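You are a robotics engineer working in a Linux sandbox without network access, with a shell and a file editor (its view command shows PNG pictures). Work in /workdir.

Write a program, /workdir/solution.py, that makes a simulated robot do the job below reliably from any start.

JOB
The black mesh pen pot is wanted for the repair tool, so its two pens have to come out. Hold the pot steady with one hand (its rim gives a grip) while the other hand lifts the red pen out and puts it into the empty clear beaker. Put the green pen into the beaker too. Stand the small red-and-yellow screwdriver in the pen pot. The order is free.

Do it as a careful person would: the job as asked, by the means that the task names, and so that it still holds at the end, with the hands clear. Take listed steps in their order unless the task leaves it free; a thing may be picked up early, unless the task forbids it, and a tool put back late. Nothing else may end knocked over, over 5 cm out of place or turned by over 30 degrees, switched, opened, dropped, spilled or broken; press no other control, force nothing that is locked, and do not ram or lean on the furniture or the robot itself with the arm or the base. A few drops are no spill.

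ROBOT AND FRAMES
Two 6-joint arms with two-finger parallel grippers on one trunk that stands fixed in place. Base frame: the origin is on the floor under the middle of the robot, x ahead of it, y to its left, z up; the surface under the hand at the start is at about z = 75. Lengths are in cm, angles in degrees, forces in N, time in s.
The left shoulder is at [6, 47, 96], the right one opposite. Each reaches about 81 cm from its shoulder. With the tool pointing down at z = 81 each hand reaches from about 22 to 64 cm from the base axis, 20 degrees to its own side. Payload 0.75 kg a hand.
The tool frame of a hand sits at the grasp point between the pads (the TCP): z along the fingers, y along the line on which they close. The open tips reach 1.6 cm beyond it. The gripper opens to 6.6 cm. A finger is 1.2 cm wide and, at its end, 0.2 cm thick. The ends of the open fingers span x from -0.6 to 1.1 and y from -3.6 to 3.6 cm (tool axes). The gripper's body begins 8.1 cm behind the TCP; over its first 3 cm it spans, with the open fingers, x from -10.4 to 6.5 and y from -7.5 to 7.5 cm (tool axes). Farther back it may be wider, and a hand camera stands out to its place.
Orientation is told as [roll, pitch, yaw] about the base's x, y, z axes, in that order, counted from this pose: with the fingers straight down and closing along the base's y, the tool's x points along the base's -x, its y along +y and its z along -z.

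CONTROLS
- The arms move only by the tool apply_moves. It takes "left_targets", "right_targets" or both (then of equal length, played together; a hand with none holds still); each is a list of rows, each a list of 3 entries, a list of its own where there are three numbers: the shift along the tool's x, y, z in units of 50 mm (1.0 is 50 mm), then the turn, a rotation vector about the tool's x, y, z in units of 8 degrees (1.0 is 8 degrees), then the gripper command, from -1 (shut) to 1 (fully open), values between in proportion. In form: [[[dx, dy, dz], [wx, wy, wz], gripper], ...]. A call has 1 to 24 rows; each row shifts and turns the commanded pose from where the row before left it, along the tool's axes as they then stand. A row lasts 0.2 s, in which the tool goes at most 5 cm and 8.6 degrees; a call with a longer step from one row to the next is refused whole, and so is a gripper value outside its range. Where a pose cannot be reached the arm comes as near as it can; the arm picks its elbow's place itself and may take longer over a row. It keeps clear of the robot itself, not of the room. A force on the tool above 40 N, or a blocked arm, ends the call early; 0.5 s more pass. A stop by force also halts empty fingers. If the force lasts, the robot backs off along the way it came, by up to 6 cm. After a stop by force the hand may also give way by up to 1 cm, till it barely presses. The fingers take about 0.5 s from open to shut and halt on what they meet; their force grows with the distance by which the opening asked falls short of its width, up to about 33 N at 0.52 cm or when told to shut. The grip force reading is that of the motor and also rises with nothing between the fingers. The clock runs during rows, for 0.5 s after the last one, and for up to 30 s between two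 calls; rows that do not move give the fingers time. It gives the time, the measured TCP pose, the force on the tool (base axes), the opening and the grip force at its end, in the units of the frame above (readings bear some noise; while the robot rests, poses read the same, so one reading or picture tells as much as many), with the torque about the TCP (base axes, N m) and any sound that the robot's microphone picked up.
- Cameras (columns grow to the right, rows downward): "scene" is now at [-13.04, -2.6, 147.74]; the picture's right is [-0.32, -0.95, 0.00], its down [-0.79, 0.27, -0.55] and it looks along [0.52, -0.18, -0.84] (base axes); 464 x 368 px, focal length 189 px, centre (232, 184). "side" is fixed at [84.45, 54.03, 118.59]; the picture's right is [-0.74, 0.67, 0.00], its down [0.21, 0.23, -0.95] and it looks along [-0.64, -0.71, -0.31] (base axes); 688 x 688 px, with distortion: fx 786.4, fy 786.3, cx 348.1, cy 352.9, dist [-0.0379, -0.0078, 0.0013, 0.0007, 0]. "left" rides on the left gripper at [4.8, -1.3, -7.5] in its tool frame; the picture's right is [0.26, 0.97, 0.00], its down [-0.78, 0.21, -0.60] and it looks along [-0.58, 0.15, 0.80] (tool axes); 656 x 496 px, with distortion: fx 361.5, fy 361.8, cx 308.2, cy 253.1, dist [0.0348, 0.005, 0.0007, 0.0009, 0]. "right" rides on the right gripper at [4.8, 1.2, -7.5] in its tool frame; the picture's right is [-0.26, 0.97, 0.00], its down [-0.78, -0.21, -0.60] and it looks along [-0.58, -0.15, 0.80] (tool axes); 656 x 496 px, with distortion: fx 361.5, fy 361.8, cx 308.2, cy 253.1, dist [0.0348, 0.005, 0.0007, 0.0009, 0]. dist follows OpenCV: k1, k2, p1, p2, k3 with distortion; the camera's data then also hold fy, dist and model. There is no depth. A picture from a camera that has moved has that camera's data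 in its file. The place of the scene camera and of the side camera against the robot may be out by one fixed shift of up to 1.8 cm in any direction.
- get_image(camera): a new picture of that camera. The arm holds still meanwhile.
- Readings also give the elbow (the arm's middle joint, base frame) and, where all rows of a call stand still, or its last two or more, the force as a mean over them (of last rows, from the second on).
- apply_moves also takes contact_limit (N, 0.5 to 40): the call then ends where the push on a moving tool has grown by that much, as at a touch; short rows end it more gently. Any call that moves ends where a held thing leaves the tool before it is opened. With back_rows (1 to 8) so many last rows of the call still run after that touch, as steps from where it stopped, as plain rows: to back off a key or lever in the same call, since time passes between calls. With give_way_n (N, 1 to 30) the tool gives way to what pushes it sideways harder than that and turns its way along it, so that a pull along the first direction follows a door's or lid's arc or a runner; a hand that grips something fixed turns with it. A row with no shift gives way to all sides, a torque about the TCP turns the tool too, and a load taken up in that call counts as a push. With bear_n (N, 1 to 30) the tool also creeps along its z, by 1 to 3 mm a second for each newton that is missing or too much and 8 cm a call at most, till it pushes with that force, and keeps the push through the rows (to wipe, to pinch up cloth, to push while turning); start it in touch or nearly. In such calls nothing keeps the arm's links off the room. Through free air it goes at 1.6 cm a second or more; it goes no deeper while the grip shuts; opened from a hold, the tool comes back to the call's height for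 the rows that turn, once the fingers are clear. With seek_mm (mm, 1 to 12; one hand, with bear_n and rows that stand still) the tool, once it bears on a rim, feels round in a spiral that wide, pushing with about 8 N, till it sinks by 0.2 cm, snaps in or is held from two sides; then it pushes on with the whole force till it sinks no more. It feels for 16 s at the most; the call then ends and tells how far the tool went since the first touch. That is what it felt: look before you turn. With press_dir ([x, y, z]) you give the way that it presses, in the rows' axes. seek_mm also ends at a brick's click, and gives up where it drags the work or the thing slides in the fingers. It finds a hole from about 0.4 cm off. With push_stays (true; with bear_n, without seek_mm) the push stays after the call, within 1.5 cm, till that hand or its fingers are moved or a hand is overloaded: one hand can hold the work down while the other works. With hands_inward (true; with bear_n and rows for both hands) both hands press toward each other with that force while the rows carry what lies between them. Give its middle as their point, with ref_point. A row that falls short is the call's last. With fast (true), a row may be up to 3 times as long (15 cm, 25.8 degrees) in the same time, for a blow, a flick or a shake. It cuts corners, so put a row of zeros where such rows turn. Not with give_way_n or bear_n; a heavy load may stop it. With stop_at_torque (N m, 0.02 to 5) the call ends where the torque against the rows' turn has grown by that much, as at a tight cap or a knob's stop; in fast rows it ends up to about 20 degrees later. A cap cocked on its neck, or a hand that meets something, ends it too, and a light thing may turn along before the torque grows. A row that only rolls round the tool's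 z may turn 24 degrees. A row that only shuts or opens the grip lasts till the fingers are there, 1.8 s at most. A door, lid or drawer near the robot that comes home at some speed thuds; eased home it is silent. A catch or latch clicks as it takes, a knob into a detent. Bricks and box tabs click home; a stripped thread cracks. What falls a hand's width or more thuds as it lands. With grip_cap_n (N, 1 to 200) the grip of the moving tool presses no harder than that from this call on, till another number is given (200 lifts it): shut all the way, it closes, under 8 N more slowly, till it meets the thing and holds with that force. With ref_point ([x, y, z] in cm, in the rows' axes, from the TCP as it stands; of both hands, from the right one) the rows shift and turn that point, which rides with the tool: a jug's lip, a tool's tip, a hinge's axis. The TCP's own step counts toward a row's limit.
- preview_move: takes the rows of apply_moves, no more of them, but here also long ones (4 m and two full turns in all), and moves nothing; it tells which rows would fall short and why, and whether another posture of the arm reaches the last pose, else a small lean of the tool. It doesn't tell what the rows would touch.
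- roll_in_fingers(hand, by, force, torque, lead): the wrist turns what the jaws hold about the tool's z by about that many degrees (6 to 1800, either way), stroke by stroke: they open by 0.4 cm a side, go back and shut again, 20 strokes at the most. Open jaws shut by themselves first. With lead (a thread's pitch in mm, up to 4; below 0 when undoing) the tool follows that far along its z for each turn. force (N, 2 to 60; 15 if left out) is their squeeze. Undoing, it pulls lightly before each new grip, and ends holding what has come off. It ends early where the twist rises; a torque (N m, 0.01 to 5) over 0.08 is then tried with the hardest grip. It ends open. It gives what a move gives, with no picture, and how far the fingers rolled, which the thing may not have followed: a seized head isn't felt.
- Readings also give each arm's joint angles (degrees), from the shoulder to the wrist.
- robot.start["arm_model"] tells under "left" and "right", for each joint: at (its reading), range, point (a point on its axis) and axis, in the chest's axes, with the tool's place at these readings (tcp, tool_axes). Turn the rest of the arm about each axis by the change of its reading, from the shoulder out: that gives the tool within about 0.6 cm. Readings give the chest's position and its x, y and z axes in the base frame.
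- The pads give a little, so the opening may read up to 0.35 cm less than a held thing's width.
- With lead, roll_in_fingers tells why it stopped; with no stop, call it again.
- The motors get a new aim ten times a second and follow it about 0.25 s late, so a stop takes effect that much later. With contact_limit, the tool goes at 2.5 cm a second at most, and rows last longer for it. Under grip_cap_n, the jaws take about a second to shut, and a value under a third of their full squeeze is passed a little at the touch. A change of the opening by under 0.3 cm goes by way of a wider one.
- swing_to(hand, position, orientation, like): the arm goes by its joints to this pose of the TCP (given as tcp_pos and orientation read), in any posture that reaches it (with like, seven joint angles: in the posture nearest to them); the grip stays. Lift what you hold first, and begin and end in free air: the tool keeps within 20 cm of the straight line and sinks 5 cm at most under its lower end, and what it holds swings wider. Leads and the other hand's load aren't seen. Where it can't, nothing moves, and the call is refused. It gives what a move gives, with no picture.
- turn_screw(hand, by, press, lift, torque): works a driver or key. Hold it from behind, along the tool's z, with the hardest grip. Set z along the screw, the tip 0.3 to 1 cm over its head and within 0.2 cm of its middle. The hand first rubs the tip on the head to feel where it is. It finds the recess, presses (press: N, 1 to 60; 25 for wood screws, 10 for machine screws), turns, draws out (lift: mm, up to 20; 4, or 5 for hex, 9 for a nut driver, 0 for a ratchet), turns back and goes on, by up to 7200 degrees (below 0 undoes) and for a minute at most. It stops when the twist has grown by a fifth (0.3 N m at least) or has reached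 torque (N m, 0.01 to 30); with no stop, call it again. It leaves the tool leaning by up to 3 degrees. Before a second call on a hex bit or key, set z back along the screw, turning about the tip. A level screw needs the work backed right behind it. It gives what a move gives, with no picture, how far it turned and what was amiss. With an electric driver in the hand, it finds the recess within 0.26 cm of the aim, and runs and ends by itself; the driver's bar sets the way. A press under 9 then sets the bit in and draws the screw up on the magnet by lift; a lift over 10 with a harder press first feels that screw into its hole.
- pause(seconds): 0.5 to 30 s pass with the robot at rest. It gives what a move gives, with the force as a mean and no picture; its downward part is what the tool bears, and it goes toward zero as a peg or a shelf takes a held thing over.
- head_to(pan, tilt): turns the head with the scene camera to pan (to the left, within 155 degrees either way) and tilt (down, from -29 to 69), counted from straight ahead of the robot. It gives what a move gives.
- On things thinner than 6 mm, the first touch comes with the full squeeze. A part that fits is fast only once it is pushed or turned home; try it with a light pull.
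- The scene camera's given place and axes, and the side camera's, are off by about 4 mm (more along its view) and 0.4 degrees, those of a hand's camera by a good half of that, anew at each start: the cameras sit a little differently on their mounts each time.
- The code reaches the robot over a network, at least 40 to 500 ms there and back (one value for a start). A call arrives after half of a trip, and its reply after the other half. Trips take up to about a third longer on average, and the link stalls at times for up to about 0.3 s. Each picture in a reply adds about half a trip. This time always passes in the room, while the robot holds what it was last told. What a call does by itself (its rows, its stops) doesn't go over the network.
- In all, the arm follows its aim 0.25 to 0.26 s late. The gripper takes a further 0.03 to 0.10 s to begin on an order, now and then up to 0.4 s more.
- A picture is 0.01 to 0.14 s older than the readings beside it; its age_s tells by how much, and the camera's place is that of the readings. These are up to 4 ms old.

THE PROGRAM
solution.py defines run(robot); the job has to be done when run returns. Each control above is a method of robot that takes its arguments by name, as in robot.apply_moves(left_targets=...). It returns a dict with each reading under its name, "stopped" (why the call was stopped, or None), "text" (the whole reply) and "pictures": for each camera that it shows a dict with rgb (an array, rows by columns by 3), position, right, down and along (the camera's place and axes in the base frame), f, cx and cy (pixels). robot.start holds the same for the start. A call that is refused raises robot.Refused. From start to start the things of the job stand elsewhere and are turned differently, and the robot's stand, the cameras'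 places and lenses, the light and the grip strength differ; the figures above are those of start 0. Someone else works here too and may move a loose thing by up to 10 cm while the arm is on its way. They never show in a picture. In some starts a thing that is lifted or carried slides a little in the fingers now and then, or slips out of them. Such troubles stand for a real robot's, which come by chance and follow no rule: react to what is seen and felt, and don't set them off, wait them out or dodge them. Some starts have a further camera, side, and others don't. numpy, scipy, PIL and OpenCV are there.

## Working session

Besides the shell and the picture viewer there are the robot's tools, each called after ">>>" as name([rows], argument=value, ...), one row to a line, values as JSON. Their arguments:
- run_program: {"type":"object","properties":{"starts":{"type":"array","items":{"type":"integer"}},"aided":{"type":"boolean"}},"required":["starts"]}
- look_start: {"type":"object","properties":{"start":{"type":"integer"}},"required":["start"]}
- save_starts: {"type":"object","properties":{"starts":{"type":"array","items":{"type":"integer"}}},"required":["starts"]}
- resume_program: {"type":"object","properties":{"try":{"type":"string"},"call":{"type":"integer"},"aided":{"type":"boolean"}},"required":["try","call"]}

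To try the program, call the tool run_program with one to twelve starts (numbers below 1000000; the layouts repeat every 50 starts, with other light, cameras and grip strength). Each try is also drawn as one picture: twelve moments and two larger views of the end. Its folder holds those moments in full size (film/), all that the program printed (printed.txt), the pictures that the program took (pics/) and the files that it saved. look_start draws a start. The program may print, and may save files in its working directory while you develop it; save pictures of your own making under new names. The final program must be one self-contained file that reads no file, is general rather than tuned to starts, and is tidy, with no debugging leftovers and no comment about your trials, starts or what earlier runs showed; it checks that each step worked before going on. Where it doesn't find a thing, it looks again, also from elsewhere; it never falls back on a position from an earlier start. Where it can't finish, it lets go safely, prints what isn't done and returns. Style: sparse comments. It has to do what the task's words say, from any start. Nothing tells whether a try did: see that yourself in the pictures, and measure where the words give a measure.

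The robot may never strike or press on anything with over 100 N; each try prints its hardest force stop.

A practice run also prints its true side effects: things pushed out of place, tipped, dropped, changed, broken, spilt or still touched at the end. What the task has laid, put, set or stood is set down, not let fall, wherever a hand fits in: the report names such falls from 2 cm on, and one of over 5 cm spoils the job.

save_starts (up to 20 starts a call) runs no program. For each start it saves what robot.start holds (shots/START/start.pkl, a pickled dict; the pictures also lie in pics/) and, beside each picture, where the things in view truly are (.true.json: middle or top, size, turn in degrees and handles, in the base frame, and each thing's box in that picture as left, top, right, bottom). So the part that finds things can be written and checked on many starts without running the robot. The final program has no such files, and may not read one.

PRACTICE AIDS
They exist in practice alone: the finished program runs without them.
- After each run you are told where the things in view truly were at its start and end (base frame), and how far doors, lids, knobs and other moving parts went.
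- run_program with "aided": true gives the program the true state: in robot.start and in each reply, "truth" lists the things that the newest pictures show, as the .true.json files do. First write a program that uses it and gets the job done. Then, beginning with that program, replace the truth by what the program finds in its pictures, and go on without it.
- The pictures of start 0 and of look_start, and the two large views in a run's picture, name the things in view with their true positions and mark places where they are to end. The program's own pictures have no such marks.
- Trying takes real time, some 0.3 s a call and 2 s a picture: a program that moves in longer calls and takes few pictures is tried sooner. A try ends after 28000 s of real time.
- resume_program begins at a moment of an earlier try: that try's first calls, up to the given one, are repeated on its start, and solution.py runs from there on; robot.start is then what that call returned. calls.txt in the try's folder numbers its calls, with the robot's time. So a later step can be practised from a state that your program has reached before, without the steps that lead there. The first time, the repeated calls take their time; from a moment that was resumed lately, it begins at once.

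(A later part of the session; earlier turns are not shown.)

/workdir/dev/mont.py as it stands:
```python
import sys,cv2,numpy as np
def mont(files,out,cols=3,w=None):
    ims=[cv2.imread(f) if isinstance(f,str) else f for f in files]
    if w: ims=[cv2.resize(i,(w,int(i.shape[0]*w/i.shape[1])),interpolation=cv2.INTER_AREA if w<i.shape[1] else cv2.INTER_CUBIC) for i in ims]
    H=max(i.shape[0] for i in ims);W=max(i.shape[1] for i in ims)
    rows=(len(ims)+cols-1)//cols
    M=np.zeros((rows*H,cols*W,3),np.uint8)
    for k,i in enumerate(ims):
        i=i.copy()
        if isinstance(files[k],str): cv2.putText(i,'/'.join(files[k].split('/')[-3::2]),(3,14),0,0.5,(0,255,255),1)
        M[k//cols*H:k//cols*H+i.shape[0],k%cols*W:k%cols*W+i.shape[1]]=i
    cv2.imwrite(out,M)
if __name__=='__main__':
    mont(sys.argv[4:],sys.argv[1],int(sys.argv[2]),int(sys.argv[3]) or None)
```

```bash
cd /workdir; cmp solution.py dev/final_e.py && echo same; wc -l solution.py src/*.py; ls runs/073_start411; cat runs/073_start411/printed.txt; wc -l runs/073_start411/calls.txt; ls runs/073_start411/pics | grep png | tr '\n' ' '
```

```text
same
  1641 solution.py
    98 src/a_base.py
   206 src/b_arm.py
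   171 src/d_view.py
    85 src/e_vessel.py
   230 src/f_rod.py
   321 src/g_plan.py
   173 src/h_look.py
   343 src/i_job.py
  3268 total
calls.txt
film
film.png
pics
printed.txt
solution.py
Setback: the green pen is not where it was.
Setback: the green pen is not where it was.
Setback: the green pen is not where it was.
Setback: the green pen is not where it was.
Setback: the green pen was not found.
Setback: the green pen was not found.
Setback: the green pen was not found.
Setback: the green pen was not found.
Setback: the green pen was not found.
Setback: the green pen was not found.
Not done: the green pen is not in the beaker.
558 runs/073_start411/calls.txt
000_left.png 000_right.png 000_scene.png 000_side.png 002_left.png 006_left.png 009_left.png 011_left.png 014_left.png 016_left.png 021_right.png 023_right.png 025_right.png 038_left.png 041_left.png 043_left.png 047_left.png 058_right.png 060_left.png 061_left.png 064_left.png 066_left.png 071_left.png 082_left.png 084_left.png 087_left.png 091_left.png 093_left.png 096_left.png 098_left.png 101_left.png 104_left.png 112_left.png 113_left.png 116_left.png 118_left.png 124_left.png 136_left.png 139_left.png 141_left.png 144_left.png 147_left.png 149_left.png 151_left.png 153_left.png 156_left.png 158_left.png 160_left.png 162_left.png 164_left.png 167_left.png 172_left.png 174_left.png 176_left.png 180_left.png 182_left.png 185_left.png 187_left.png 190_left.png 192_left.png 194_left.png 196_left.png 200_left.png 203_left.png 205_left.png 207_left.png 210_left.png 212_left.png 214_left.png 216_left.png 218_left.png 220_left.png 223_left.png 225_left.png 228_left.png 230_left.png 233_left.png 236_left.png 239_left.png 241_left.png 244_left.png 246_left.png 248_left.png 253_left.png 255_left.png 257_left.png 259_left.png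 261_left.png 265_left.png 267_left.png 269_left.png 271_left.png 273_left.png 275_left.png 277_left.png 279_left.png 282_left.png 284_left.png 287_right.png 289_right.png 291_right.png 293_right.png 295_right.png 297_right.png 300_right.png 302_right.png 305_left.png 307_left.png 309_left.png 311_left.png 314_left.png 316_left.png 320_right.png 322_right.png 324_right.png 327_left.png 331_right.png 333_right.png 336_left.png 339_right.png 342_left.png 345_right.png 347_right.png 351_left.png 353_left.png 355_left.png 357_left.png 359_left.png 361_left.png 363_left.png 365_left.png 369_right.png 371_right.png 373_right.png 376_left.png 379_right.png 381_right.png 384_left.png 387_right.png 391_left.png 394_right.png 396_right.png 399_left.png 401_left.png 403_left.png 405_left.png 407_left.png 409_left.png 412_left.png 414_left.png 418_right.png 420_right.png 422_right.png 425_left.png 428_right.png 430_right.png 434_left.png 437_right.png 440_left.png 443_right.png 445_right.png 448_left.png 450_left.png 452_left.png 454_left.png 456_left.png 459_left.png 461_left.png 463_left.png 467_right.png 469_right.png 471_right.png 474_left.png 477_right.png 479_right.png 481_right.png 485_left.png 488_right.png 491_left.png 494_right.png 496_right.png 499_left.png 501_left.png 503_left.png 505_left.png 507_left.png 510_left.png 512_left.png 515_left.png 518_left.png 522_right.png 524_right.png 526_right.png 529_left.png 533_right.png 536_left.png 539_right.png 541_right.png 544_left.png 547_right.png 549_right.png 552_left.png 554_left.png 557_right.png 559_right.png 563_right.png 565_right.png 567_right.png 569_right.png 572_right.png 582_right.png 585_right.png 588_right.png 592_right.png 594_right.png 599_right.png 610_left.png 
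```

View /workdir/runs/073_start411/film.png

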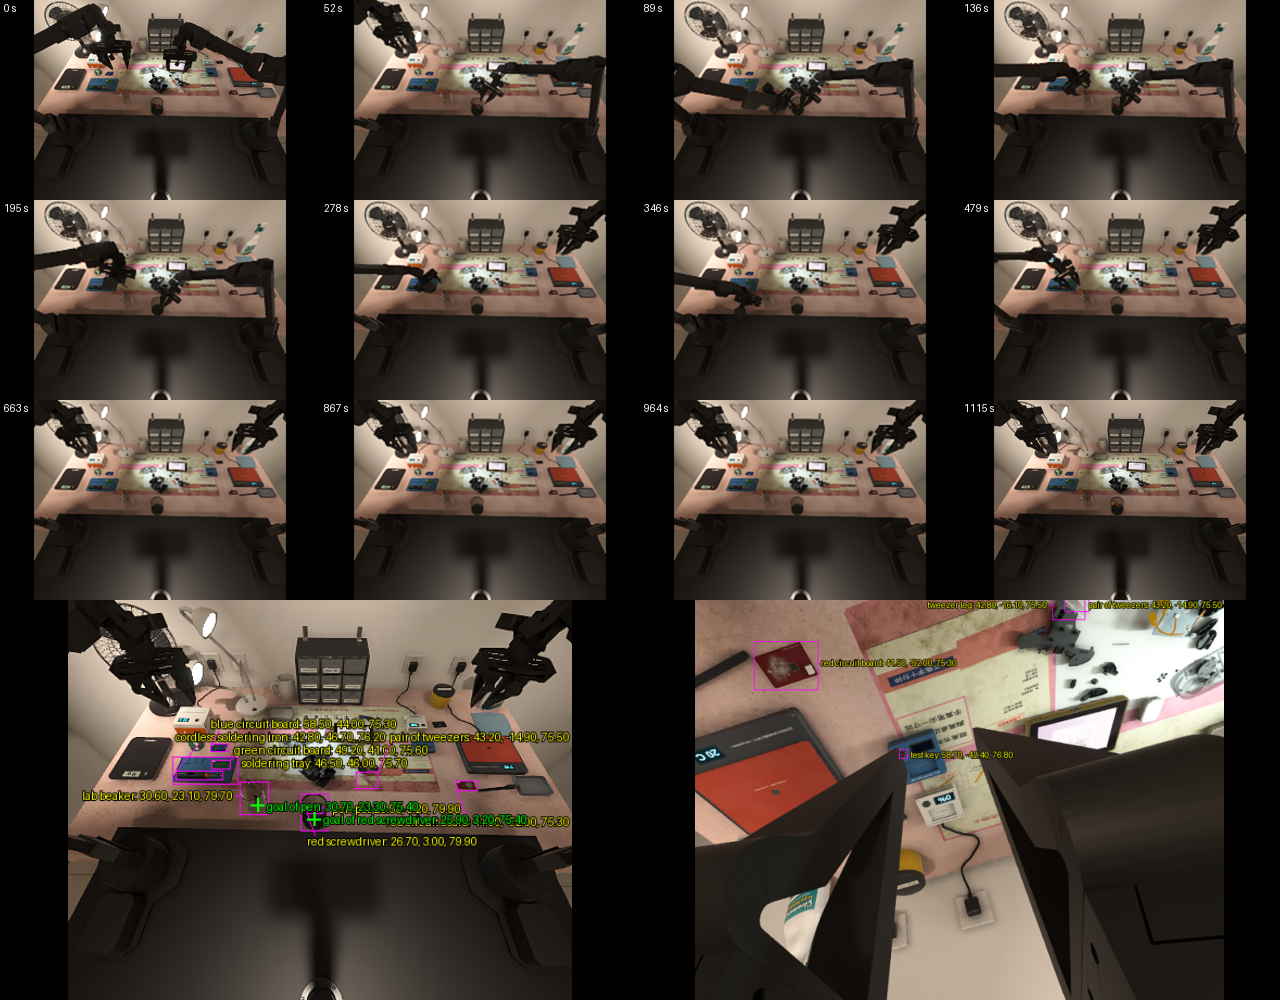

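```bash
cd /workdir; P=runs/073_start411/pics; python dev/mont.py /tmp/m1.png 4 480 $P/104_left.png $P/112_left.png $P/113_left.png $P/116_left.png $P/118_left.png $P/124_left.png $P/136_left.png $P/139_left.png $P/141_left.png $P/144_left.png $P/147_left.png $P/149_left.png; sed -n 95,140p runs/073_start411/calls.txt | cut -c1-220
```

```text
95 198.6 s apply_moves
96 198.8 s get_image
97 200.5 s apply_moves
98 203.4 s apply_moves
99 204.6 s apply_moves
100 205.8 s apply_moves
101 206.0 s get_image
102 207.9 s apply_moves
103 209.6 s apply_moves
104 211.2 s apply_moves
105 212.8 s apply_moves
106 215.1 s apply_moves
107 217.3 s apply_moves
108 219.4 s apply_moves
109 221.4 s apply_moves
110 225.7 s apply_moves
111 227.7 s apply_moves
112 227.8 s get_image
113 232.9 s apply_moves
114 233.2 s get_image
115 236.2 s apply_moves
116 236.3 s get_image
117 242.2 s apply_moves
118 243.7 s apply_moves
119 243.8 s get_image
120 249.5 s apply_moves
121 249.6 s get_image
122 253.7 s apply_moves
123 253.8 s get_image
124 257.9 s apply_moves
125 258.1 s get_image
126 260.8 s apply_moves
127 260.9 s get_image
128 263.0 s apply_moves
129 263.1 s get_image
130 265.8 s apply_moves
131 266.0 s get_image
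132 268.1 s apply_moves
133 268.2 s get_image
134 271.3 s apply_moves
135 271.5 s get_image
136 274.0 s apply_moves
137 274.2 s get_image
138 277.9 s apply_moves
139 278.0 s get_image
140 287.3 s apply_moves
```

```bash
cd /workdir; cat src/i_job.py
```

```text
# ---------------------------------------------------------------- the job

EMPTY_GAP, POINT_GAP = 0.13, 0.4
# By the fingers' gap: how far from its foot a pen is held that has slid onto its point.
TAPER = (0.2, 0.65), (14.2, 12.4)
# The screwdriver lies among small parts on a loose sheet, which the fingertips keep clear of.
HOVER = 0.29
PATIENCE = 10


class Job(Lookout):
    def __init__(self, robot):
        super().__init__(robot)
        self.arms = [self.left, self.right]
        self.goals = dict(zip(self.rods, (self.beaker, self.beaker, self.pot)))
        self.setbacks = dict.fromkeys(self.rods, 0)
        self.taken = self.held_at = self.doubted = None
        self.hold_is_new = False

    def line_up(self, arm, plan, standoff, look):
        """Stand off from a plan's pose, which follows the shift that look(view) finds."""
        total = np.zeros(3)
        for _ in range(4):
            shift = look(self.snap(arm))
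            plan.p, total = plan.p + shift, total + shift
            if norm(total) > 2.5:
                raise Trouble("the target has moved")
            steady = norm(shift) < 0.3 and norm(plan.p + standoff - arm.p) < 0.6
            arm.glide(plan.p + standoff, rotation(-arm.tilt) @ plan.R)
            arm.way_out = plan.p + plan.entry
            if steady:
                break

    def close_in(self, arm, plan, look, last_look=None):
        self.line_up(arm, plan, plan.entry, look)
        R = rotation(-arm.tilt) @ plan.R
        if arm.opening == LOOK_GAP:
            arm.grip(PEN_GAP)
        arm.settle(plan.p + 3 * unit(plan.entry), R)
        if last_look:
            plan.p = plan.p + last_look(self.snap(arm))
            arm.settle(plan.p + 3 * unit(plan.entry), R)
        arm.creep(plan.p, R)
        if norm(plan.p - arm.p) > (1.6 if arm.load else 0.6):
            raise Trouble(f"something is in the way of the {arm.name} hand")

    def sink_onto(self, arm, plan, look, hover):
        """Bring the fingertips down to the table without pressing on what covers it."""
        arm.tilt = np.zeros(3)
        above = arm.forward(arm.raised(plan.q[1], 1.4))[0] - plan.p
        plan.p = plan.p + hover * UP
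        self.line_up(arm, plan, plan.entry, look)
        arm.opening = TABLE_GAP
        self.line_up(arm, plan, above, look)
        arm.settle(plan.p + above, plan.R)
        # The shoulder moves in jerks; one that carries the hand too low is taken back.
        for again in range(6):
            if again:
                arm.heave(1.7)
            arm.heave(plan.p[2] + 0.65 - arm.p[2])
            plan.p = plan.p + look(self.snap(arm)) * [1, 1, 0]
            height = arm.lower(plan.p, touching=not hover)
            if height > -0.1 or not hover:
                break
        if height > (0.15 if hover else 0.65):
            raise Trouble(f"something is under the {arm.name} hand")

    @staticmethod
    def back_out(arm):
        way, arm.way_out = arm.way_out, None
        if way is not None:
            arm.glide(way, arm.R)

    def hold_pot(self):
        for arm in self.arms:
            self.rest(arm)
        plans, arm = min(((self.holds(arm), arm) for arm in self.arms),
                         key=lambda option: option[0].least())
        plan, planned = plans.first("to hold the pot"), self.pot.foot
        self.inspect(arm, self.pot, near=plan.q[0])
        if norm(self.pot.foot - planned) > 2.5:
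            self.look_into(arm, self.pot, self.contents(self.pot))
            raise Trouble("the pot has moved")
        plan.p = plan.p + self.pot.foot - planned

        def look(view):
            before = self.pot.foot
            if not self.spot_vessel(view, arm, self.pot):
                raise Trouble("the pot's rim is not in sight")
            return self.pot.foot - before

        self.go(arm, plan.q[0], RIM_GAP)
        self.close_in(arm, plan, look)
        self.holder, self.hold_is_new = arm, True
        self.held_at = arm.p, arm.R
        arm.grip(0, force=12)
        if not EMPTY_GAP < arm.gap < 1.2:
            self.release_pot()
            raise Trouble("the fingers missed the pot's rim")

    def release_pot(self):
        if self.holder:
            arm = self.holder
            if self.room(arm, arm.solve(arm.way_out, arm.R), RIM_GAP, close=True) < 0.5:
                self.attempt(self.rest, arm.other)
            if arm.p[2] > self.held_at[0][2] + 0.6:
                self.attempt(arm.creep, *self.held_at)
            self.holder = None
            arm.grip(RIM_GAP)
            self.back_out(arm)

    def check_load(self, arm, view):
        """Make sure that the rod is still held, and see how it sits in the fingers."""
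        rod = arm.load
        # Shut fingers may still hold a pen by its point.
        if arm.gap < EMPTY_GAP and (arm.dropped or rod is self.driver):
            rod.foot, rod.place, arm.load = arm.p + arm.R @ rod.at(6), None, None
            raise Trouble(f"the {rod.name} is not in the fingers")
        farthest = rod.length if rod is self.driver else np.interp(arm.gap, *TAPER)
        if farthest > min(TAPER[1]):
            rod.foot = rod.at((PINCH - rod.foot) @ rod.axis - farthest)
        x, cover = rod.fit_held(view, rod, farthest + 0.2)
        if cover > 15:
            rod.put(x, arm)

    def pick(self, arm, rod, plan):
        place = rod.place

        def look(view):
            point, axis = rod.at(plan.s), rod.axis
            if not self.follow_rod(view, arm, rod):
                raise Trouble(f"the {rod.name} is not where it was")
            if angle_between(rod.axis, axis) > 12 * DEG:
                raise Trouble(f"the {rod.name} has turned")
            turn = rotation(np.cross(axis, rod.axis) * (place is ON_TABLE))
            plan.R = turn @ plan.R
            return rod.at(plan.s) + turn @ (plan.p - point) - plan.p

        self.go(arm, plan.q[0], LOOK_GAP if place is ON_TABLE or plan.pivot < 0 else PEN_GAP)
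        if place is ON_TABLE:
            wary = rod is self.driver and plan.p[0] > CLUTTER_FRONT and self.setbacks[rod] < 5
            self.sink_onto(arm, plan, look, HOVER * wary)
        else:
            self.close_in(arm, plan, look, look if plan.pivot > 0 else None)
        gap, p, R = arm.opening, arm.p, arm.R
        if place is ON_TABLE:
            arm.grip(0, force=4)
        arm.grip(0)
        clip = 0.35 if place is ON_TABLE and rod in self.pens else 0
        if not EMPTY_GAP < arm.gap < 2 * rod.girth + 0.1 + clip:
            arm.grip(max(gap, arm.gap + 0.9))
            raise Trouble(f"the fingers missed the {rod.name}")
        self.taken, self.hold_is_new, arm.dropped = (p, R, plan.exit), False, False
        rod.foot, rod.axis = plan.R.T @ (rod.foot - p), plan.R.T @ rod.axis
        rod.foot[1] -= rod.at(plan.s)[1]
        rod.place, arm.load, arm.way_out = arm, rod, p + plan.exit
        if place is ON_TABLE:
            return arm.heave(2.2)
        return self.draw_out(arm, rod, self.contents(place))

    def draw_out(self, arm, rod, neighbours):
        """Lift the gripped rod out of its vessel, and make sure that it comes alone."""
        p, R, lift = self.taken
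        for other in neighbours if self.holder else []:
            # A second pen in the fingers may hide behind the first; the other hand sees both.
            arm.glide(p + 0.62 * lift, R, step=0.6)
            if other.cover_near(self.snap(self.holder), arm.p - p) > 125:
                self.start_over(arm, f"the {other.name} came along")
        self.back_out(arm)
        if arm.gap < POINT_GAP:
            self.start_over(arm, f"the {rod.name} hung by its point")
        for other in neighbours + self.lost_pens():
            self.tell_apart(arm, arm.load, other)

    def start_over(self, arm, reason):
        if max(self.setbacks.values()) < PATIENCE - 3:
            self.undo_lift(arm)
            raise Trouble(reason)

    def tell_apart(self, arm, rod, other):
        """See whether the fingers have lifted the rod, its neighbour or both."""
        view = self.snap(arm)
        own, foreign = (which.fit_held(view, rod, rod.length)[1] for which in (rod, other))
        if min(own, foreign) > 25:
            self.start_over(arm, f"the {other.name} came along")
        if foreign > 2 * max(own, 10):
            held = rod.at([0, 1]).ravel()
            rod.foot, rod.axis, rod.place = other.foot, other.axis, other.place
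            other.put(held, arm)
            arm.load = other

    def undo_lift(self, arm):
        p, R, lift = self.taken
        arm.creep(p + 0.4 * UP, R)
        if norm(p - arm.p) < 6:
            self.let_go(arm, R, None, 5 * unit(lift))

    def put_back(self, arm):
        """Return the held rod to where it was taken from."""
        if arm.load:
            p, R, lift = self.taken
            self.go(arm, arm.solve(p + lift, R))
            self.undo_lift(arm)

    @staticmethod
    def let_go(arm, R, place, way_out):
        rod = arm.load
        arm.grip(rod.free_gap)
        rod.foot, rod.axis = arm.p + R @ rod.foot, R @ rod.axis
        rod.place, arm.load, arm.way_out = place, None, arm.p + way_out

    def stand(self, arm):
        rod, vessel = arm.load, self.goals[arm.load]
        if not self.holder:
            self.rest(arm.other)
        self.check_load(arm, self.snap(arm))
        plans, purpose = self.placings(arm, rod, vessel), f"over the {vessel.name}"
        if self.holder and rod is not self.red:
            worth = 4 if self.contents(self.pot) else 1
            if plans.least() > self.placings(arm, rod, vessel, alone=True).least() + worth:
                return self.release_pot()
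        self.check_load(arm, self.inspect(arm, vessel, near=plans.first(purpose).q[0]))
        plan, axis = self.placings(arm, rod, vessel).first(purpose), rod.axis

        def sight_vessel(view, least_shown=20):
            before, wanted = vessel.foot, 0.38 if self.doubted is rod else 0.5
            seen = self.spot_vessel(view, arm, vessel)
            if not seen and vessel.missing(view, arm.tilt, least_shown, wanted):
                self.doubted = rod
                raise Trouble(f"the {vessel.name} is not under the hand")
            return vessel.foot - before

        def look(view):
            before = rod.foot
            self.check_load(arm, view)
            if angle_between(rod.axis, axis) > 8 * DEG:
                raise Trouble(f"the {rod.name} has turned in the fingers")
            # Little of the vessel shows from here, so a second doubt is left to the closer look.
            shift = sight_vessel(view, 45 if self.doubted is rod else 20)
            return shift - plan.R @ (rod.foot - before)

        self.go(arm, plan.q[0])
        self.close_in(arm, plan, look, sight_vessel)
        self.let_go(arm, plan.R, vessel, plan.exit)
        self.unconfirmed.add(rod)

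    def confirm(self, arms, rod):
        self.look_into(self.nearest(arms, rod.foot), rod.place, [rod], least=0.3)
        self.unconfirmed.discard(rod)

    def pull_clear(self, arms, rod):
        plans, arm = min(((self.pulls(arm, rod), arm) for arm in arms),
                         key=lambda option: option[0].least())
        plan = plans.first(f"to take the {rod.name}")
        self.rest(arm.other)
        self.pick(arm, rod, plan)
        p, R, lift = self.taken
        self.back_out(arm)
        self.taken = p + lift * [1, 1, 0], R, UP
        self.undo_lift(arm)
        raise Trouble(f"the {rod.name} had to be moved to open ground first")

    def take(self, arms, rods):
        place = rods[0].place
        if place is not ON_TABLE:
            self.look_into(arms[0], place, self.contents(place) + self.lost_pens())
        options = [(self.transfers(arm, rod, self.goals[rod], not self.holder), arm, rod)
                   for arm in arms for rod in rods if rod.place is place]
        if not options:
            raise Trouble(f"the {rods[0].name} is not where it was")
        plans, arm, rod = min(options, key=lambda one: one[0].least() + 2 * rods.index(one[2]))
        if place is ON_TABLE and not self.holder and plans.least() > 20:
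            return self.pull_clear(arms, rod)
        if not self.holder:
            self.rest(arm.other)
        elif plans.least() > 10 and not self.hold_is_new:
            if min(self.holds(holder).least() for holder in self.arms) < plans.least() + 3:
                return self.release_pot()
        return self.pick(arm, rod, plans.first(f"to take the {rod.name}"))

    def step(self, todo):
        """Do the next thing that the state of the bench calls for."""
        free = [arm for arm in self.arms if arm is not self.holder]
        for arm in free:
            self.back_out(arm)
        for vessel in self.vessels:
            if vessel.foot is None:
                return self.find_vessel(free, vessel)
        for arm in free:
            if arm.load:
                return self.stand(arm)
        in_pot = [rod for rod in todo if rod in self.pens and rod.place is self.pot]
        if self.holder and not in_pot:
            return self.release_pot()
        for rod in todo:
            if rod.place is self.goals[rod]:
                return self.confirm(free, rod)
        rods = in_pot or todo[:1]
        if rods[0].place is None:
            return self.find_rod(free, rods[0])
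        if in_pot and not self.holder and (self.red in in_pot or self.setbacks[in_pot[0]] < 4):
            return self.hold_pot()
        return self.take(free, rods)

    def undone(self):
        return [rod for rod in self.rods
                if rod.place is not self.goals[rod] or rod in self.unconfirmed]

    def attempt(self, action, *args):
        """Run an action; returns what went wrong, if anything."""
        try:
            action(*args)
        except (Trouble, self.robot.Refused) as trouble:
            print(f"Setback: {trouble}.")
            return trouble
        return None

    def make_room(self):
        if self.holder:
            return self.release_pot()
        for arm in self.arms:
            self.put_back(arm)

    def run(self):
        for arm in self.arms:
            self.attempt(self.tune, arm)
        while todo := [rod for rod in self.undone() if self.setbacks[rod] < PATIENCE]:
            trouble = self.attempt(self.step, todo)
            self.setbacks[todo[0]] += 1 if trouble else 0.1
            if isinstance(trouble, NoRoom):
                self.attempt(self.make_room)
        self.attempt(self.release_pot)
        for action in (self.put_back, self.back_out, self.rest):
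            for arm in self.arms:
                self.attempt(action, arm)
        for rod in self.undone():
            print(f"Not done: the {rod.name} is not in the {self.goals[rod].name}.")
        if not self.undone():
            print("Done: both pens are in the beaker and the screwdriver stands in the pen pot.")


def run(robot):
    Job(robot).run()
```

View /tmp/m1.png

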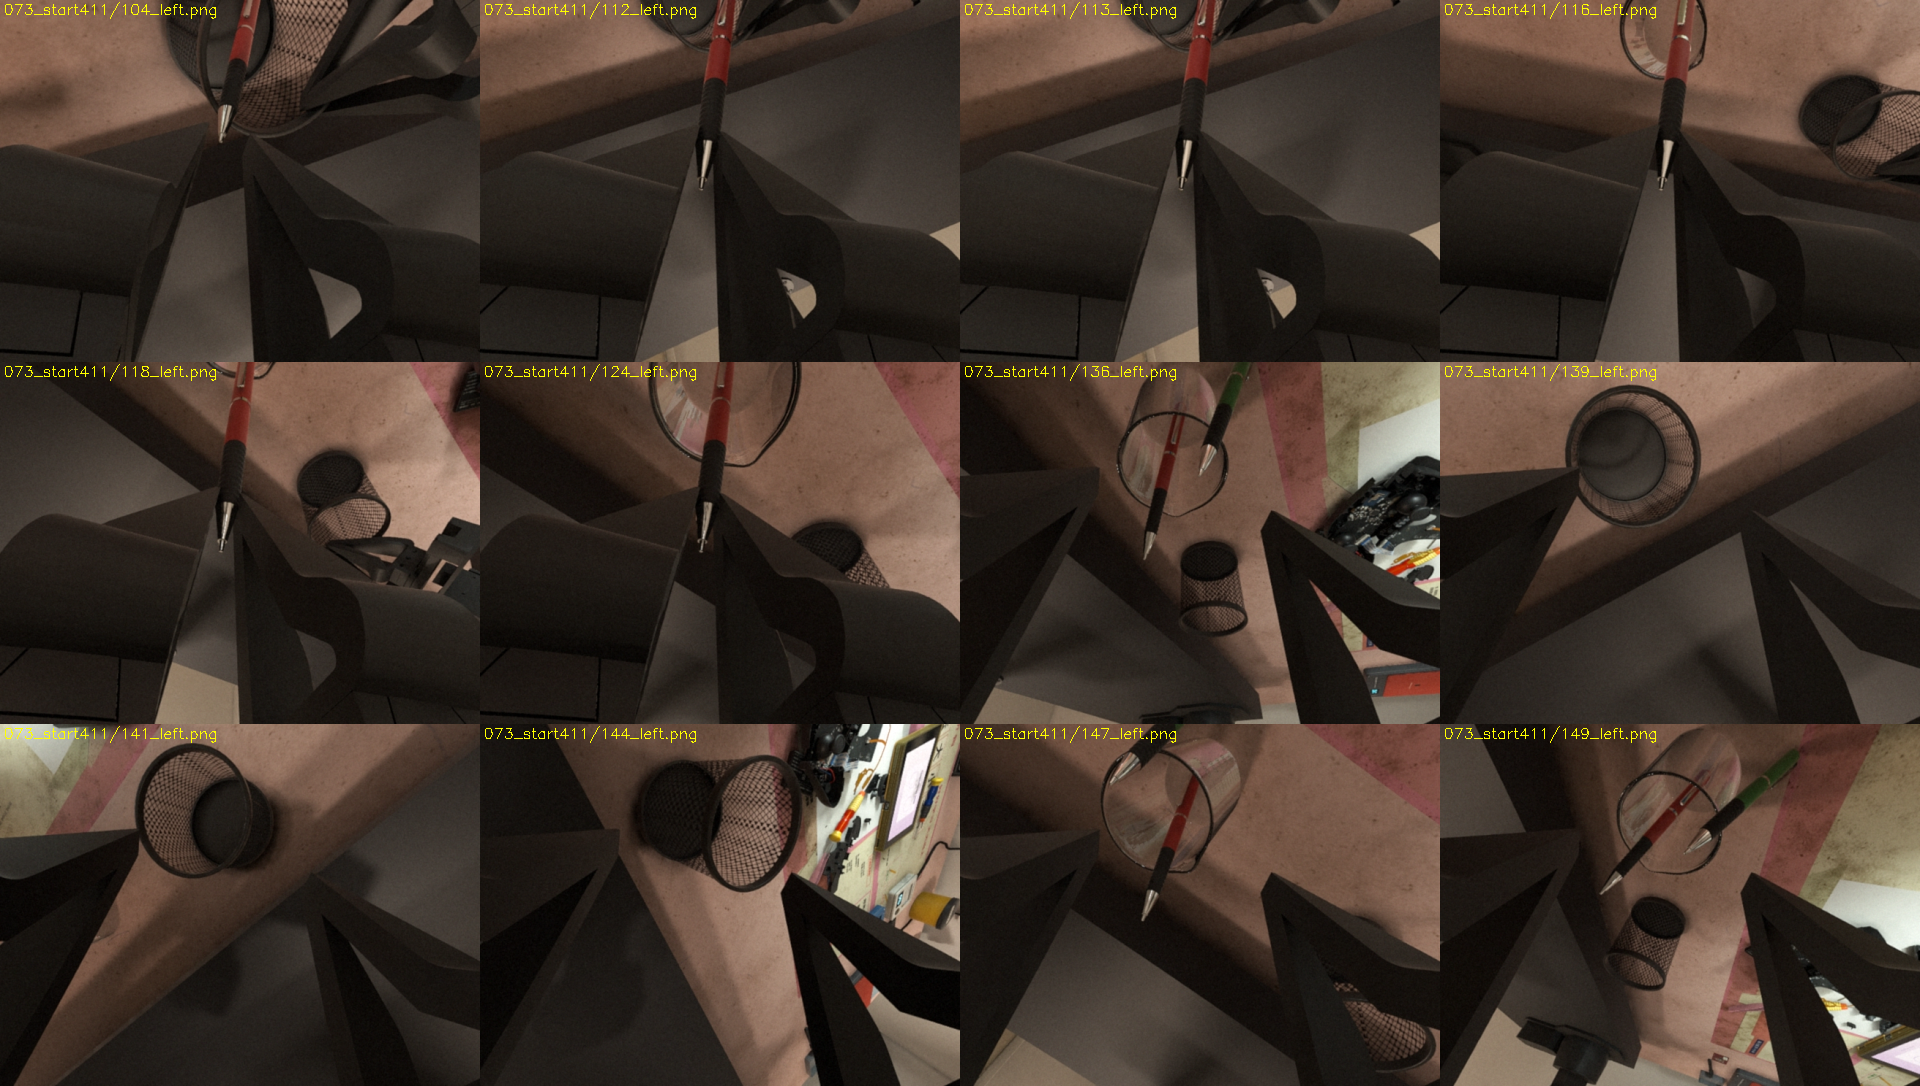

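```bash
cd /workdir; cat src/e_vessel.py src/h_look.py
```

```text
class Vessel:
    """A round vessel: its dark rings are (radius, height, half width, half height)."""

    def __init__(self, name, rim, base, bore, wires):
        self.name, self.rim, self.base, self.bore, self.wires = name, rim, base, bore, wires
        self.radius, self.height = rim[0] + rim[2], rim[1] + rim[3]
        self.foot = self.cov = self.quality = None

    def spheres(self):
        radius = (self.radius - self.bore) / 2
        ring = (self.bore + radius) * heading(np.arange(60) * 6 * DEG)
        return np.c_[self.foot + ring + (self.height - radius) * UP, np.full(60, radius)]

    def outline(self, view, x):
        """Edge pixels for the foot's place x[:3] and the hand's tilt x[3:]."""
        foot, eye = x[:3], view.true_eye(x[3:]) - x[:3]
        radial = heading(np.arange(48) * 7.5 * DEG)
        rings = [(self.rim, 1), (self.rim, -1)] + [(self.base, 1)] * bool(self.base)
        points, inward, hidden = [], [], []
        for ring, side in rings:
            centre = ring[0] * radial + ring[1] * UP
            normal = side * unit(np.cross(centre - eye, np.cross(UP, radial)))
            thickness = norm([ring[2] * dot(normal, radial), ring[3] * normal[:, 2]], 1.3, axis=0)
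            points.append(centre + normal * thickness[:, None])
            inward.append(-normal)
            hidden.append(np.zeros(len(radial), bool))
            if self.base:
                radius, height, a, b = self.base if ring is self.rim else self.rim
                ray = (points[-1] - eye) / np.minimum(points[-1] - eye, -0.1)[:, 2:]
                beyond = norm((eye + ray * (height - eye[2]))[:, :2], axis=1) - radius
                band = a + b * norm(ray[:, :2], axis=1)
                hidden[-1] = (beyond if ring is self.rim else abs(beyond)) < band
        uv, normal = drawn(view, foot + np.vstack(points), np.vstack(inward), x[3:])
        return uv, normal, np.where(np.concatenate(hidden), HIDDEN, DARK)

    def shown(self, view, tilt):
        """How many points of the outline a picture ought to show."""
        uv, _, channel = self.outline(view, np.r_[self.foot, tilt])
        return sample(view.free, uv) @ (channel == DARK)

    def missing(self, view, tilt, least_shown, wanted=0.5):
        """Whether the last fit found too little for the part of it that ought to show."""
        shown = self.shown(view, tilt)
        return shown > least_shown and self.quality < np.interp(shown, (12, 50), (0, wanted))

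    def fit(self, view, prior, cov, guesses=None):
        """The best fit's parameters and covariance; its quality is kept."""
        def outline(x):
            return self.outline(view, x)

        def mouth(x):
            return view.pixels(x[:3] + self.height * UP, x[3:])

        def surprise(x):
            return (x - prior) @ stiffness @ (x - prior)

        if guesses is None:
            guesses = np.vstack([prior, RNG.multivariate_normal(prior, cov, 40)])
        scale = view.scale(np.median(guesses, axis=0)[:3] + self.height * UP)
        reach, grain = int(np.clip(2.5 * scale, 20, 36)), np.clip(scale / 18, 0.6, 1.5)
        slope = view.slopes(1.5 * grain, self.wires * scale)[DARK]
        field = np.moveaxis(slope, -1, 0) * view.free / (norm(slope, axis=-1) + 0.03)
        field = np.pad(field, [(0, 0), (reach, reach), (reach, reach)])
        stiffness, starts = np.linalg.inv(cov), []
        for x in guesses:
            uv, normal, channel = outline(x)
            shift, score = best_shift(field, uv[channel == DARK], normal[channel == DARK], reach)
            J = np.stack([(mouth(x + 1e-4 * e) - mouth(x)) / 1e-4 for e in np.eye(6)], 1)
            x = x + cov @ J.T @ np.linalg.solve(J @ cov @ J.T + 0.01 * np.eye(2), shift)
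            starts.append((score - 0.3 * surprise(x), x))
        starts = [x for _, x in sorted(starts, key=lambda start: -start[0])[:10]]
        slopes = view.slopes(1, self.wires * scale)
        fits = [fit_outline(outline, slopes, view.free, x, prior, cov,
                            grain * np.array([7, 5, 3.5, 2.5, 2.5])) for x in starts + [prior]]
        x, cov, matched, visible = max(fits, key=lambda fit: fit[2] - 0.5 * surprise(fit[0]))
        self.quality = matched / max(visible, 50) - 0.012 * max(surprise(x) - 7, 0)
        return x, cov


def pen_pot():
    return Vessel("pen pot", (3.85, 9.45, 0.14, 0.35), (3.88, 0.53, 0.12, 0.53), 3.63, WIRE)


def beaker():
    return Vessel("beaker", (3.45, 9.35, 0.09, 0.14), None, 3.15, 0)
# ---------------------------------------------------------------- looking

ON_TABLE = "table"
TILT_COV = np.eye(3) * (2.3 * DEG) ** 2
# Where the hand cameras are aimed in a search of the bench.
NEAR_SPOTS = [(29, y) for y in (10, -10, 28, -28)] + [(42, y) for y in (15, -15, 35, -35)]
FAR_SPOTS = [(55, -12), (55, 12), (50, -30), (65, -10)]


class Lookout(Bench):
    """Finds the things and keeps track of them."""

    def go(self, arm, q, opening=FULL_GAP, may_displace=True):
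        opening = None if arm.load else opening
        try:
            corners = self.route(arm, q, max(arm.gap, opening or 0))
        except NoRoom:
            if not may_displace or self.holder:
                raise
            self.rest(arm.other, may_displace=False)
            corners = self.route(arm, q, max(arm.gap, opening or 0))
        arm.follow(corners, opening)

    def rest(self, arm, may_displace=True):
        waist = -20 * np.sign(arm.shoulder[1])
        q = np.array([waist, -8, 88, 0, 92, waist]) * DEG
        if norm(q - arm.q) > 5 * DEG:
            self.go(arm, q, arm.opening, may_displace)

    def nearest(self, arms, point):
        """The one of the free arms that is to look at a point; the other makes way."""
        arm = min(arms, key=lambda arm: norm(arm.shoulder - point))
        if len(arms) > 1:
            self.rest(arm.other)
        return arm

    def snap(self, arm):
        picture = self.robot.get_image(camera=arm.name)["pictures"][arm.name]
        return View(picture, arm, arm.other)

    def look_at(self, arm, point, distance, leans, **wishes):
        self.go(arm, self.view_pose(arm, point, distance, leans, **wishes))
        return self.snap(arm)

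    def tune(self, arm):
        """Calibrate a hand's camera, over other ground where the fingers do not stand out."""
        picture = self.robot.start["pictures"][arm.name]
        for y in (28, 16, 38, 8):
            if calibrate(arm, picture) > 0.62:
                return
            ground = [29, y * np.sign(arm.shoulder[1]), TABLE]
            picture = self.look_at(arm, ground, 38, (0, 30)).picture
        calibrate(arm, picture)

    def spot_vessel(self, view, arm, vessel, around=None):
        """Fit a vessel where it was seen last, or anywhere in the picture around a point."""
        guesses = None
        if around is None:
            prior = np.r_[vessel.foot[:2], (TABLE + vessel.foot[2]) / 2, 0.7 * arm.tilt]
            cov = vessel.cov + np.diag([0.5, 0.5, 0.35]) ** 2
        else:
            prior, cov = np.r_[around[:2], TABLE, 0, 0, 0], np.diag([30, 30, 0.45]) ** 2
            grid = np.mgrid[-24:25:3.5, -24:25:3.5].reshape(2, -1).T
            guesses = prior + np.pad(grid, [(0, 0), (0, 4)])
            shown = sample(view.free, view.pixels(guesses[:, :3] + vessel.height * UP)) > 0
            for known in self.vessels:
                if known is not vessel and known.foot is not None:
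                    shown &= norm(guesses[:, :3] - known.foot, axis=1) > 6
            guesses = guesses[shown & (guesses[:, 0] > STAND_FRONT)]
            if not len(guesses):
                return False
        x, cov = vessel.fit(view, prior, block_diag(cov, TILT_COV), guesses)
        if vessel.quality < (0.5 if around is None else 0.6):
            return False
        for rod in self.contents(vessel):
            rod.foot = rod.foot + x[:3] - vessel.foot
        vessel.foot, vessel.cov, arm.tilt = x[:3], cov[:3, :3], x[3:]
        return True

    @staticmethod
    def spot_lying(view, rod, around, within, least=0.53):
        x, quality = rod.fit_lying(view, lambda s: norm(s[:, :2] - around[:2], axis=1) < within)
        rod.place = None
        if quality > least:
            rod.put(x, ON_TABLE)
        return quality if rod.place else 0

    def follow_rod(self, view, arm, rod):
        """Renew the pose of a rod that ought to be about where it was."""
        if rod.place is ON_TABLE:
            ends = rod.at([0, rod.length])
            quality = self.spot_lying(view, rod, rod.at(7), 6, least=0.2)
            if quality < 0.53 and norm(rod.at([0, rod.length]) - ends, axis=1).max() > 2.5:
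                rod.put(ends.ravel(), None)
            return rod.place is ON_TABLE
        if not self.spot_vessel(view, arm, rod.place) and rod.place.missing(view, arm.tilt, 45):
            return False
        track(view, self.contents(rod.place), arm.tilt, 0.25)
        return track(view, [rod], arm.tilt, 0.08) > 0.35

    def inspect(self, arm, vessel, lean=60, **wishes):
        """A close picture of a vessel that also renews its place."""
        for _ in range(4):
            mouth = vessel.foot + (vessel.height - (0 if arm.load else 2)) * UP
            view = self.look_at(arm, mouth, 23 if arm.load else 19, (0, lean), **wishes)
            if self.spot_vessel(view, arm, vessel):
                return view
            if not self.spot_vessel(view, arm, vessel, mouth):
                wishes = {"shunned": [*wishes.get("shunned", []), view.eye - mouth]}
        for rod in self.contents(vessel):
            rod.place = None
        vessel.foot = None
        raise Trouble(f"the {vessel.name} is not where it was")

    def scan(self, arms, spots, level):
        """Yields pictures of spots on the table, each from the nearer free arm."""
        for spot in spots:
            point = np.r_[spot[:2], level]
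            arm = self.nearest(arms, point)
            try:
                yield self.look_at(arm, point, 34, (0, 40)), arm, point
            except NoRoom:
                continue

    def find_vessel(self, arms, vessel):
        for view, arm, point in self.scan(arms, NEAR_SPOTS, TABLE + vessel.height):
            if self.spot_vessel(view, arm, vessel, point):
                view = self.look_at(arm, vessel.foot + vessel.height * UP, 22, (0, 50))
                if self.spot_vessel(view, arm, vessel):
                    return
                vessel.foot = None
        raise NoRoom(f"the {vessel.name} was not found")

    def look_into(self, arm, vessel, rods, least=0.42):
        """Renew the places of those rods that stand in the vessel."""
        shunned, best = [rod.axis for rod in self.contents(vessel)], dict.fromkeys(rods, 0)
        seen = {rod: [rod.axis] for rod in self.contents(vessel) if rod not in self.unconfirmed}
        for lean in (10, 25, 45) if vessel is self.pot else (30, 40, 55):
            view = self.inspect(arm, vessel, lean, shunned=shunned)
            for rod in rods:
                sure = [other for other in rods if other is not rod and best[other] > 0.55]
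                x, quality = rod.fit_standing(view, vessel, arm.tilt, sure)
                if rod in seen and quality > 0.25:
                    # A faint fit that leans as before, or a clear one that does not, barely counts.
                    as_before = angle_between(seen[rod], x[3:] - x[:3]).min() < 20 * DEG
                    if as_before != (quality > least):
                        quality = least + 0.1 * quality
                    seen[rod].append(x[3:] - x[:3])
                if quality > max(best[rod], least):
                    rod.put(x, vessel)
                    best[rod] = quality
            if all(quality > least + 0.13 for quality in best.values()):
                return
            shunned.append(view.eye - vessel.foot - 6 * UP)
        for rod in rods:
            rod.place = vessel if best[rod] else None

    def find_rod(self, arms, rod):
        lost = self.lost_pens() if rod in self.pens else [rod]
        if rod in self.pens or rod.foot is not None:
            for vessel in self.vessels:
                lost = [other for other in lost if other.place is None]
                self.look_into(self.nearest(arms, vessel.foot), vessel, lost)
                if rod.place:
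                    return
        spots = FAR_SPOTS + NEAR_SPOTS
        if rod.foot is not None:
            spots = [rod.foot] + sorted(spots, key=lambda spot: norm(spot - rod.foot[:2]))
        for view, arm, point in self.scan(arms, spots, TABLE):
            if self.spot_lying(view, rod, point, 25, least=0.38):
                if self.spot_lying(self.look_at(arm, rod.at(7), 22, (0, 50)), rod, rod.at(7), 8):
                    return
        raise Trouble(f"the {rod.name} was not found")
```

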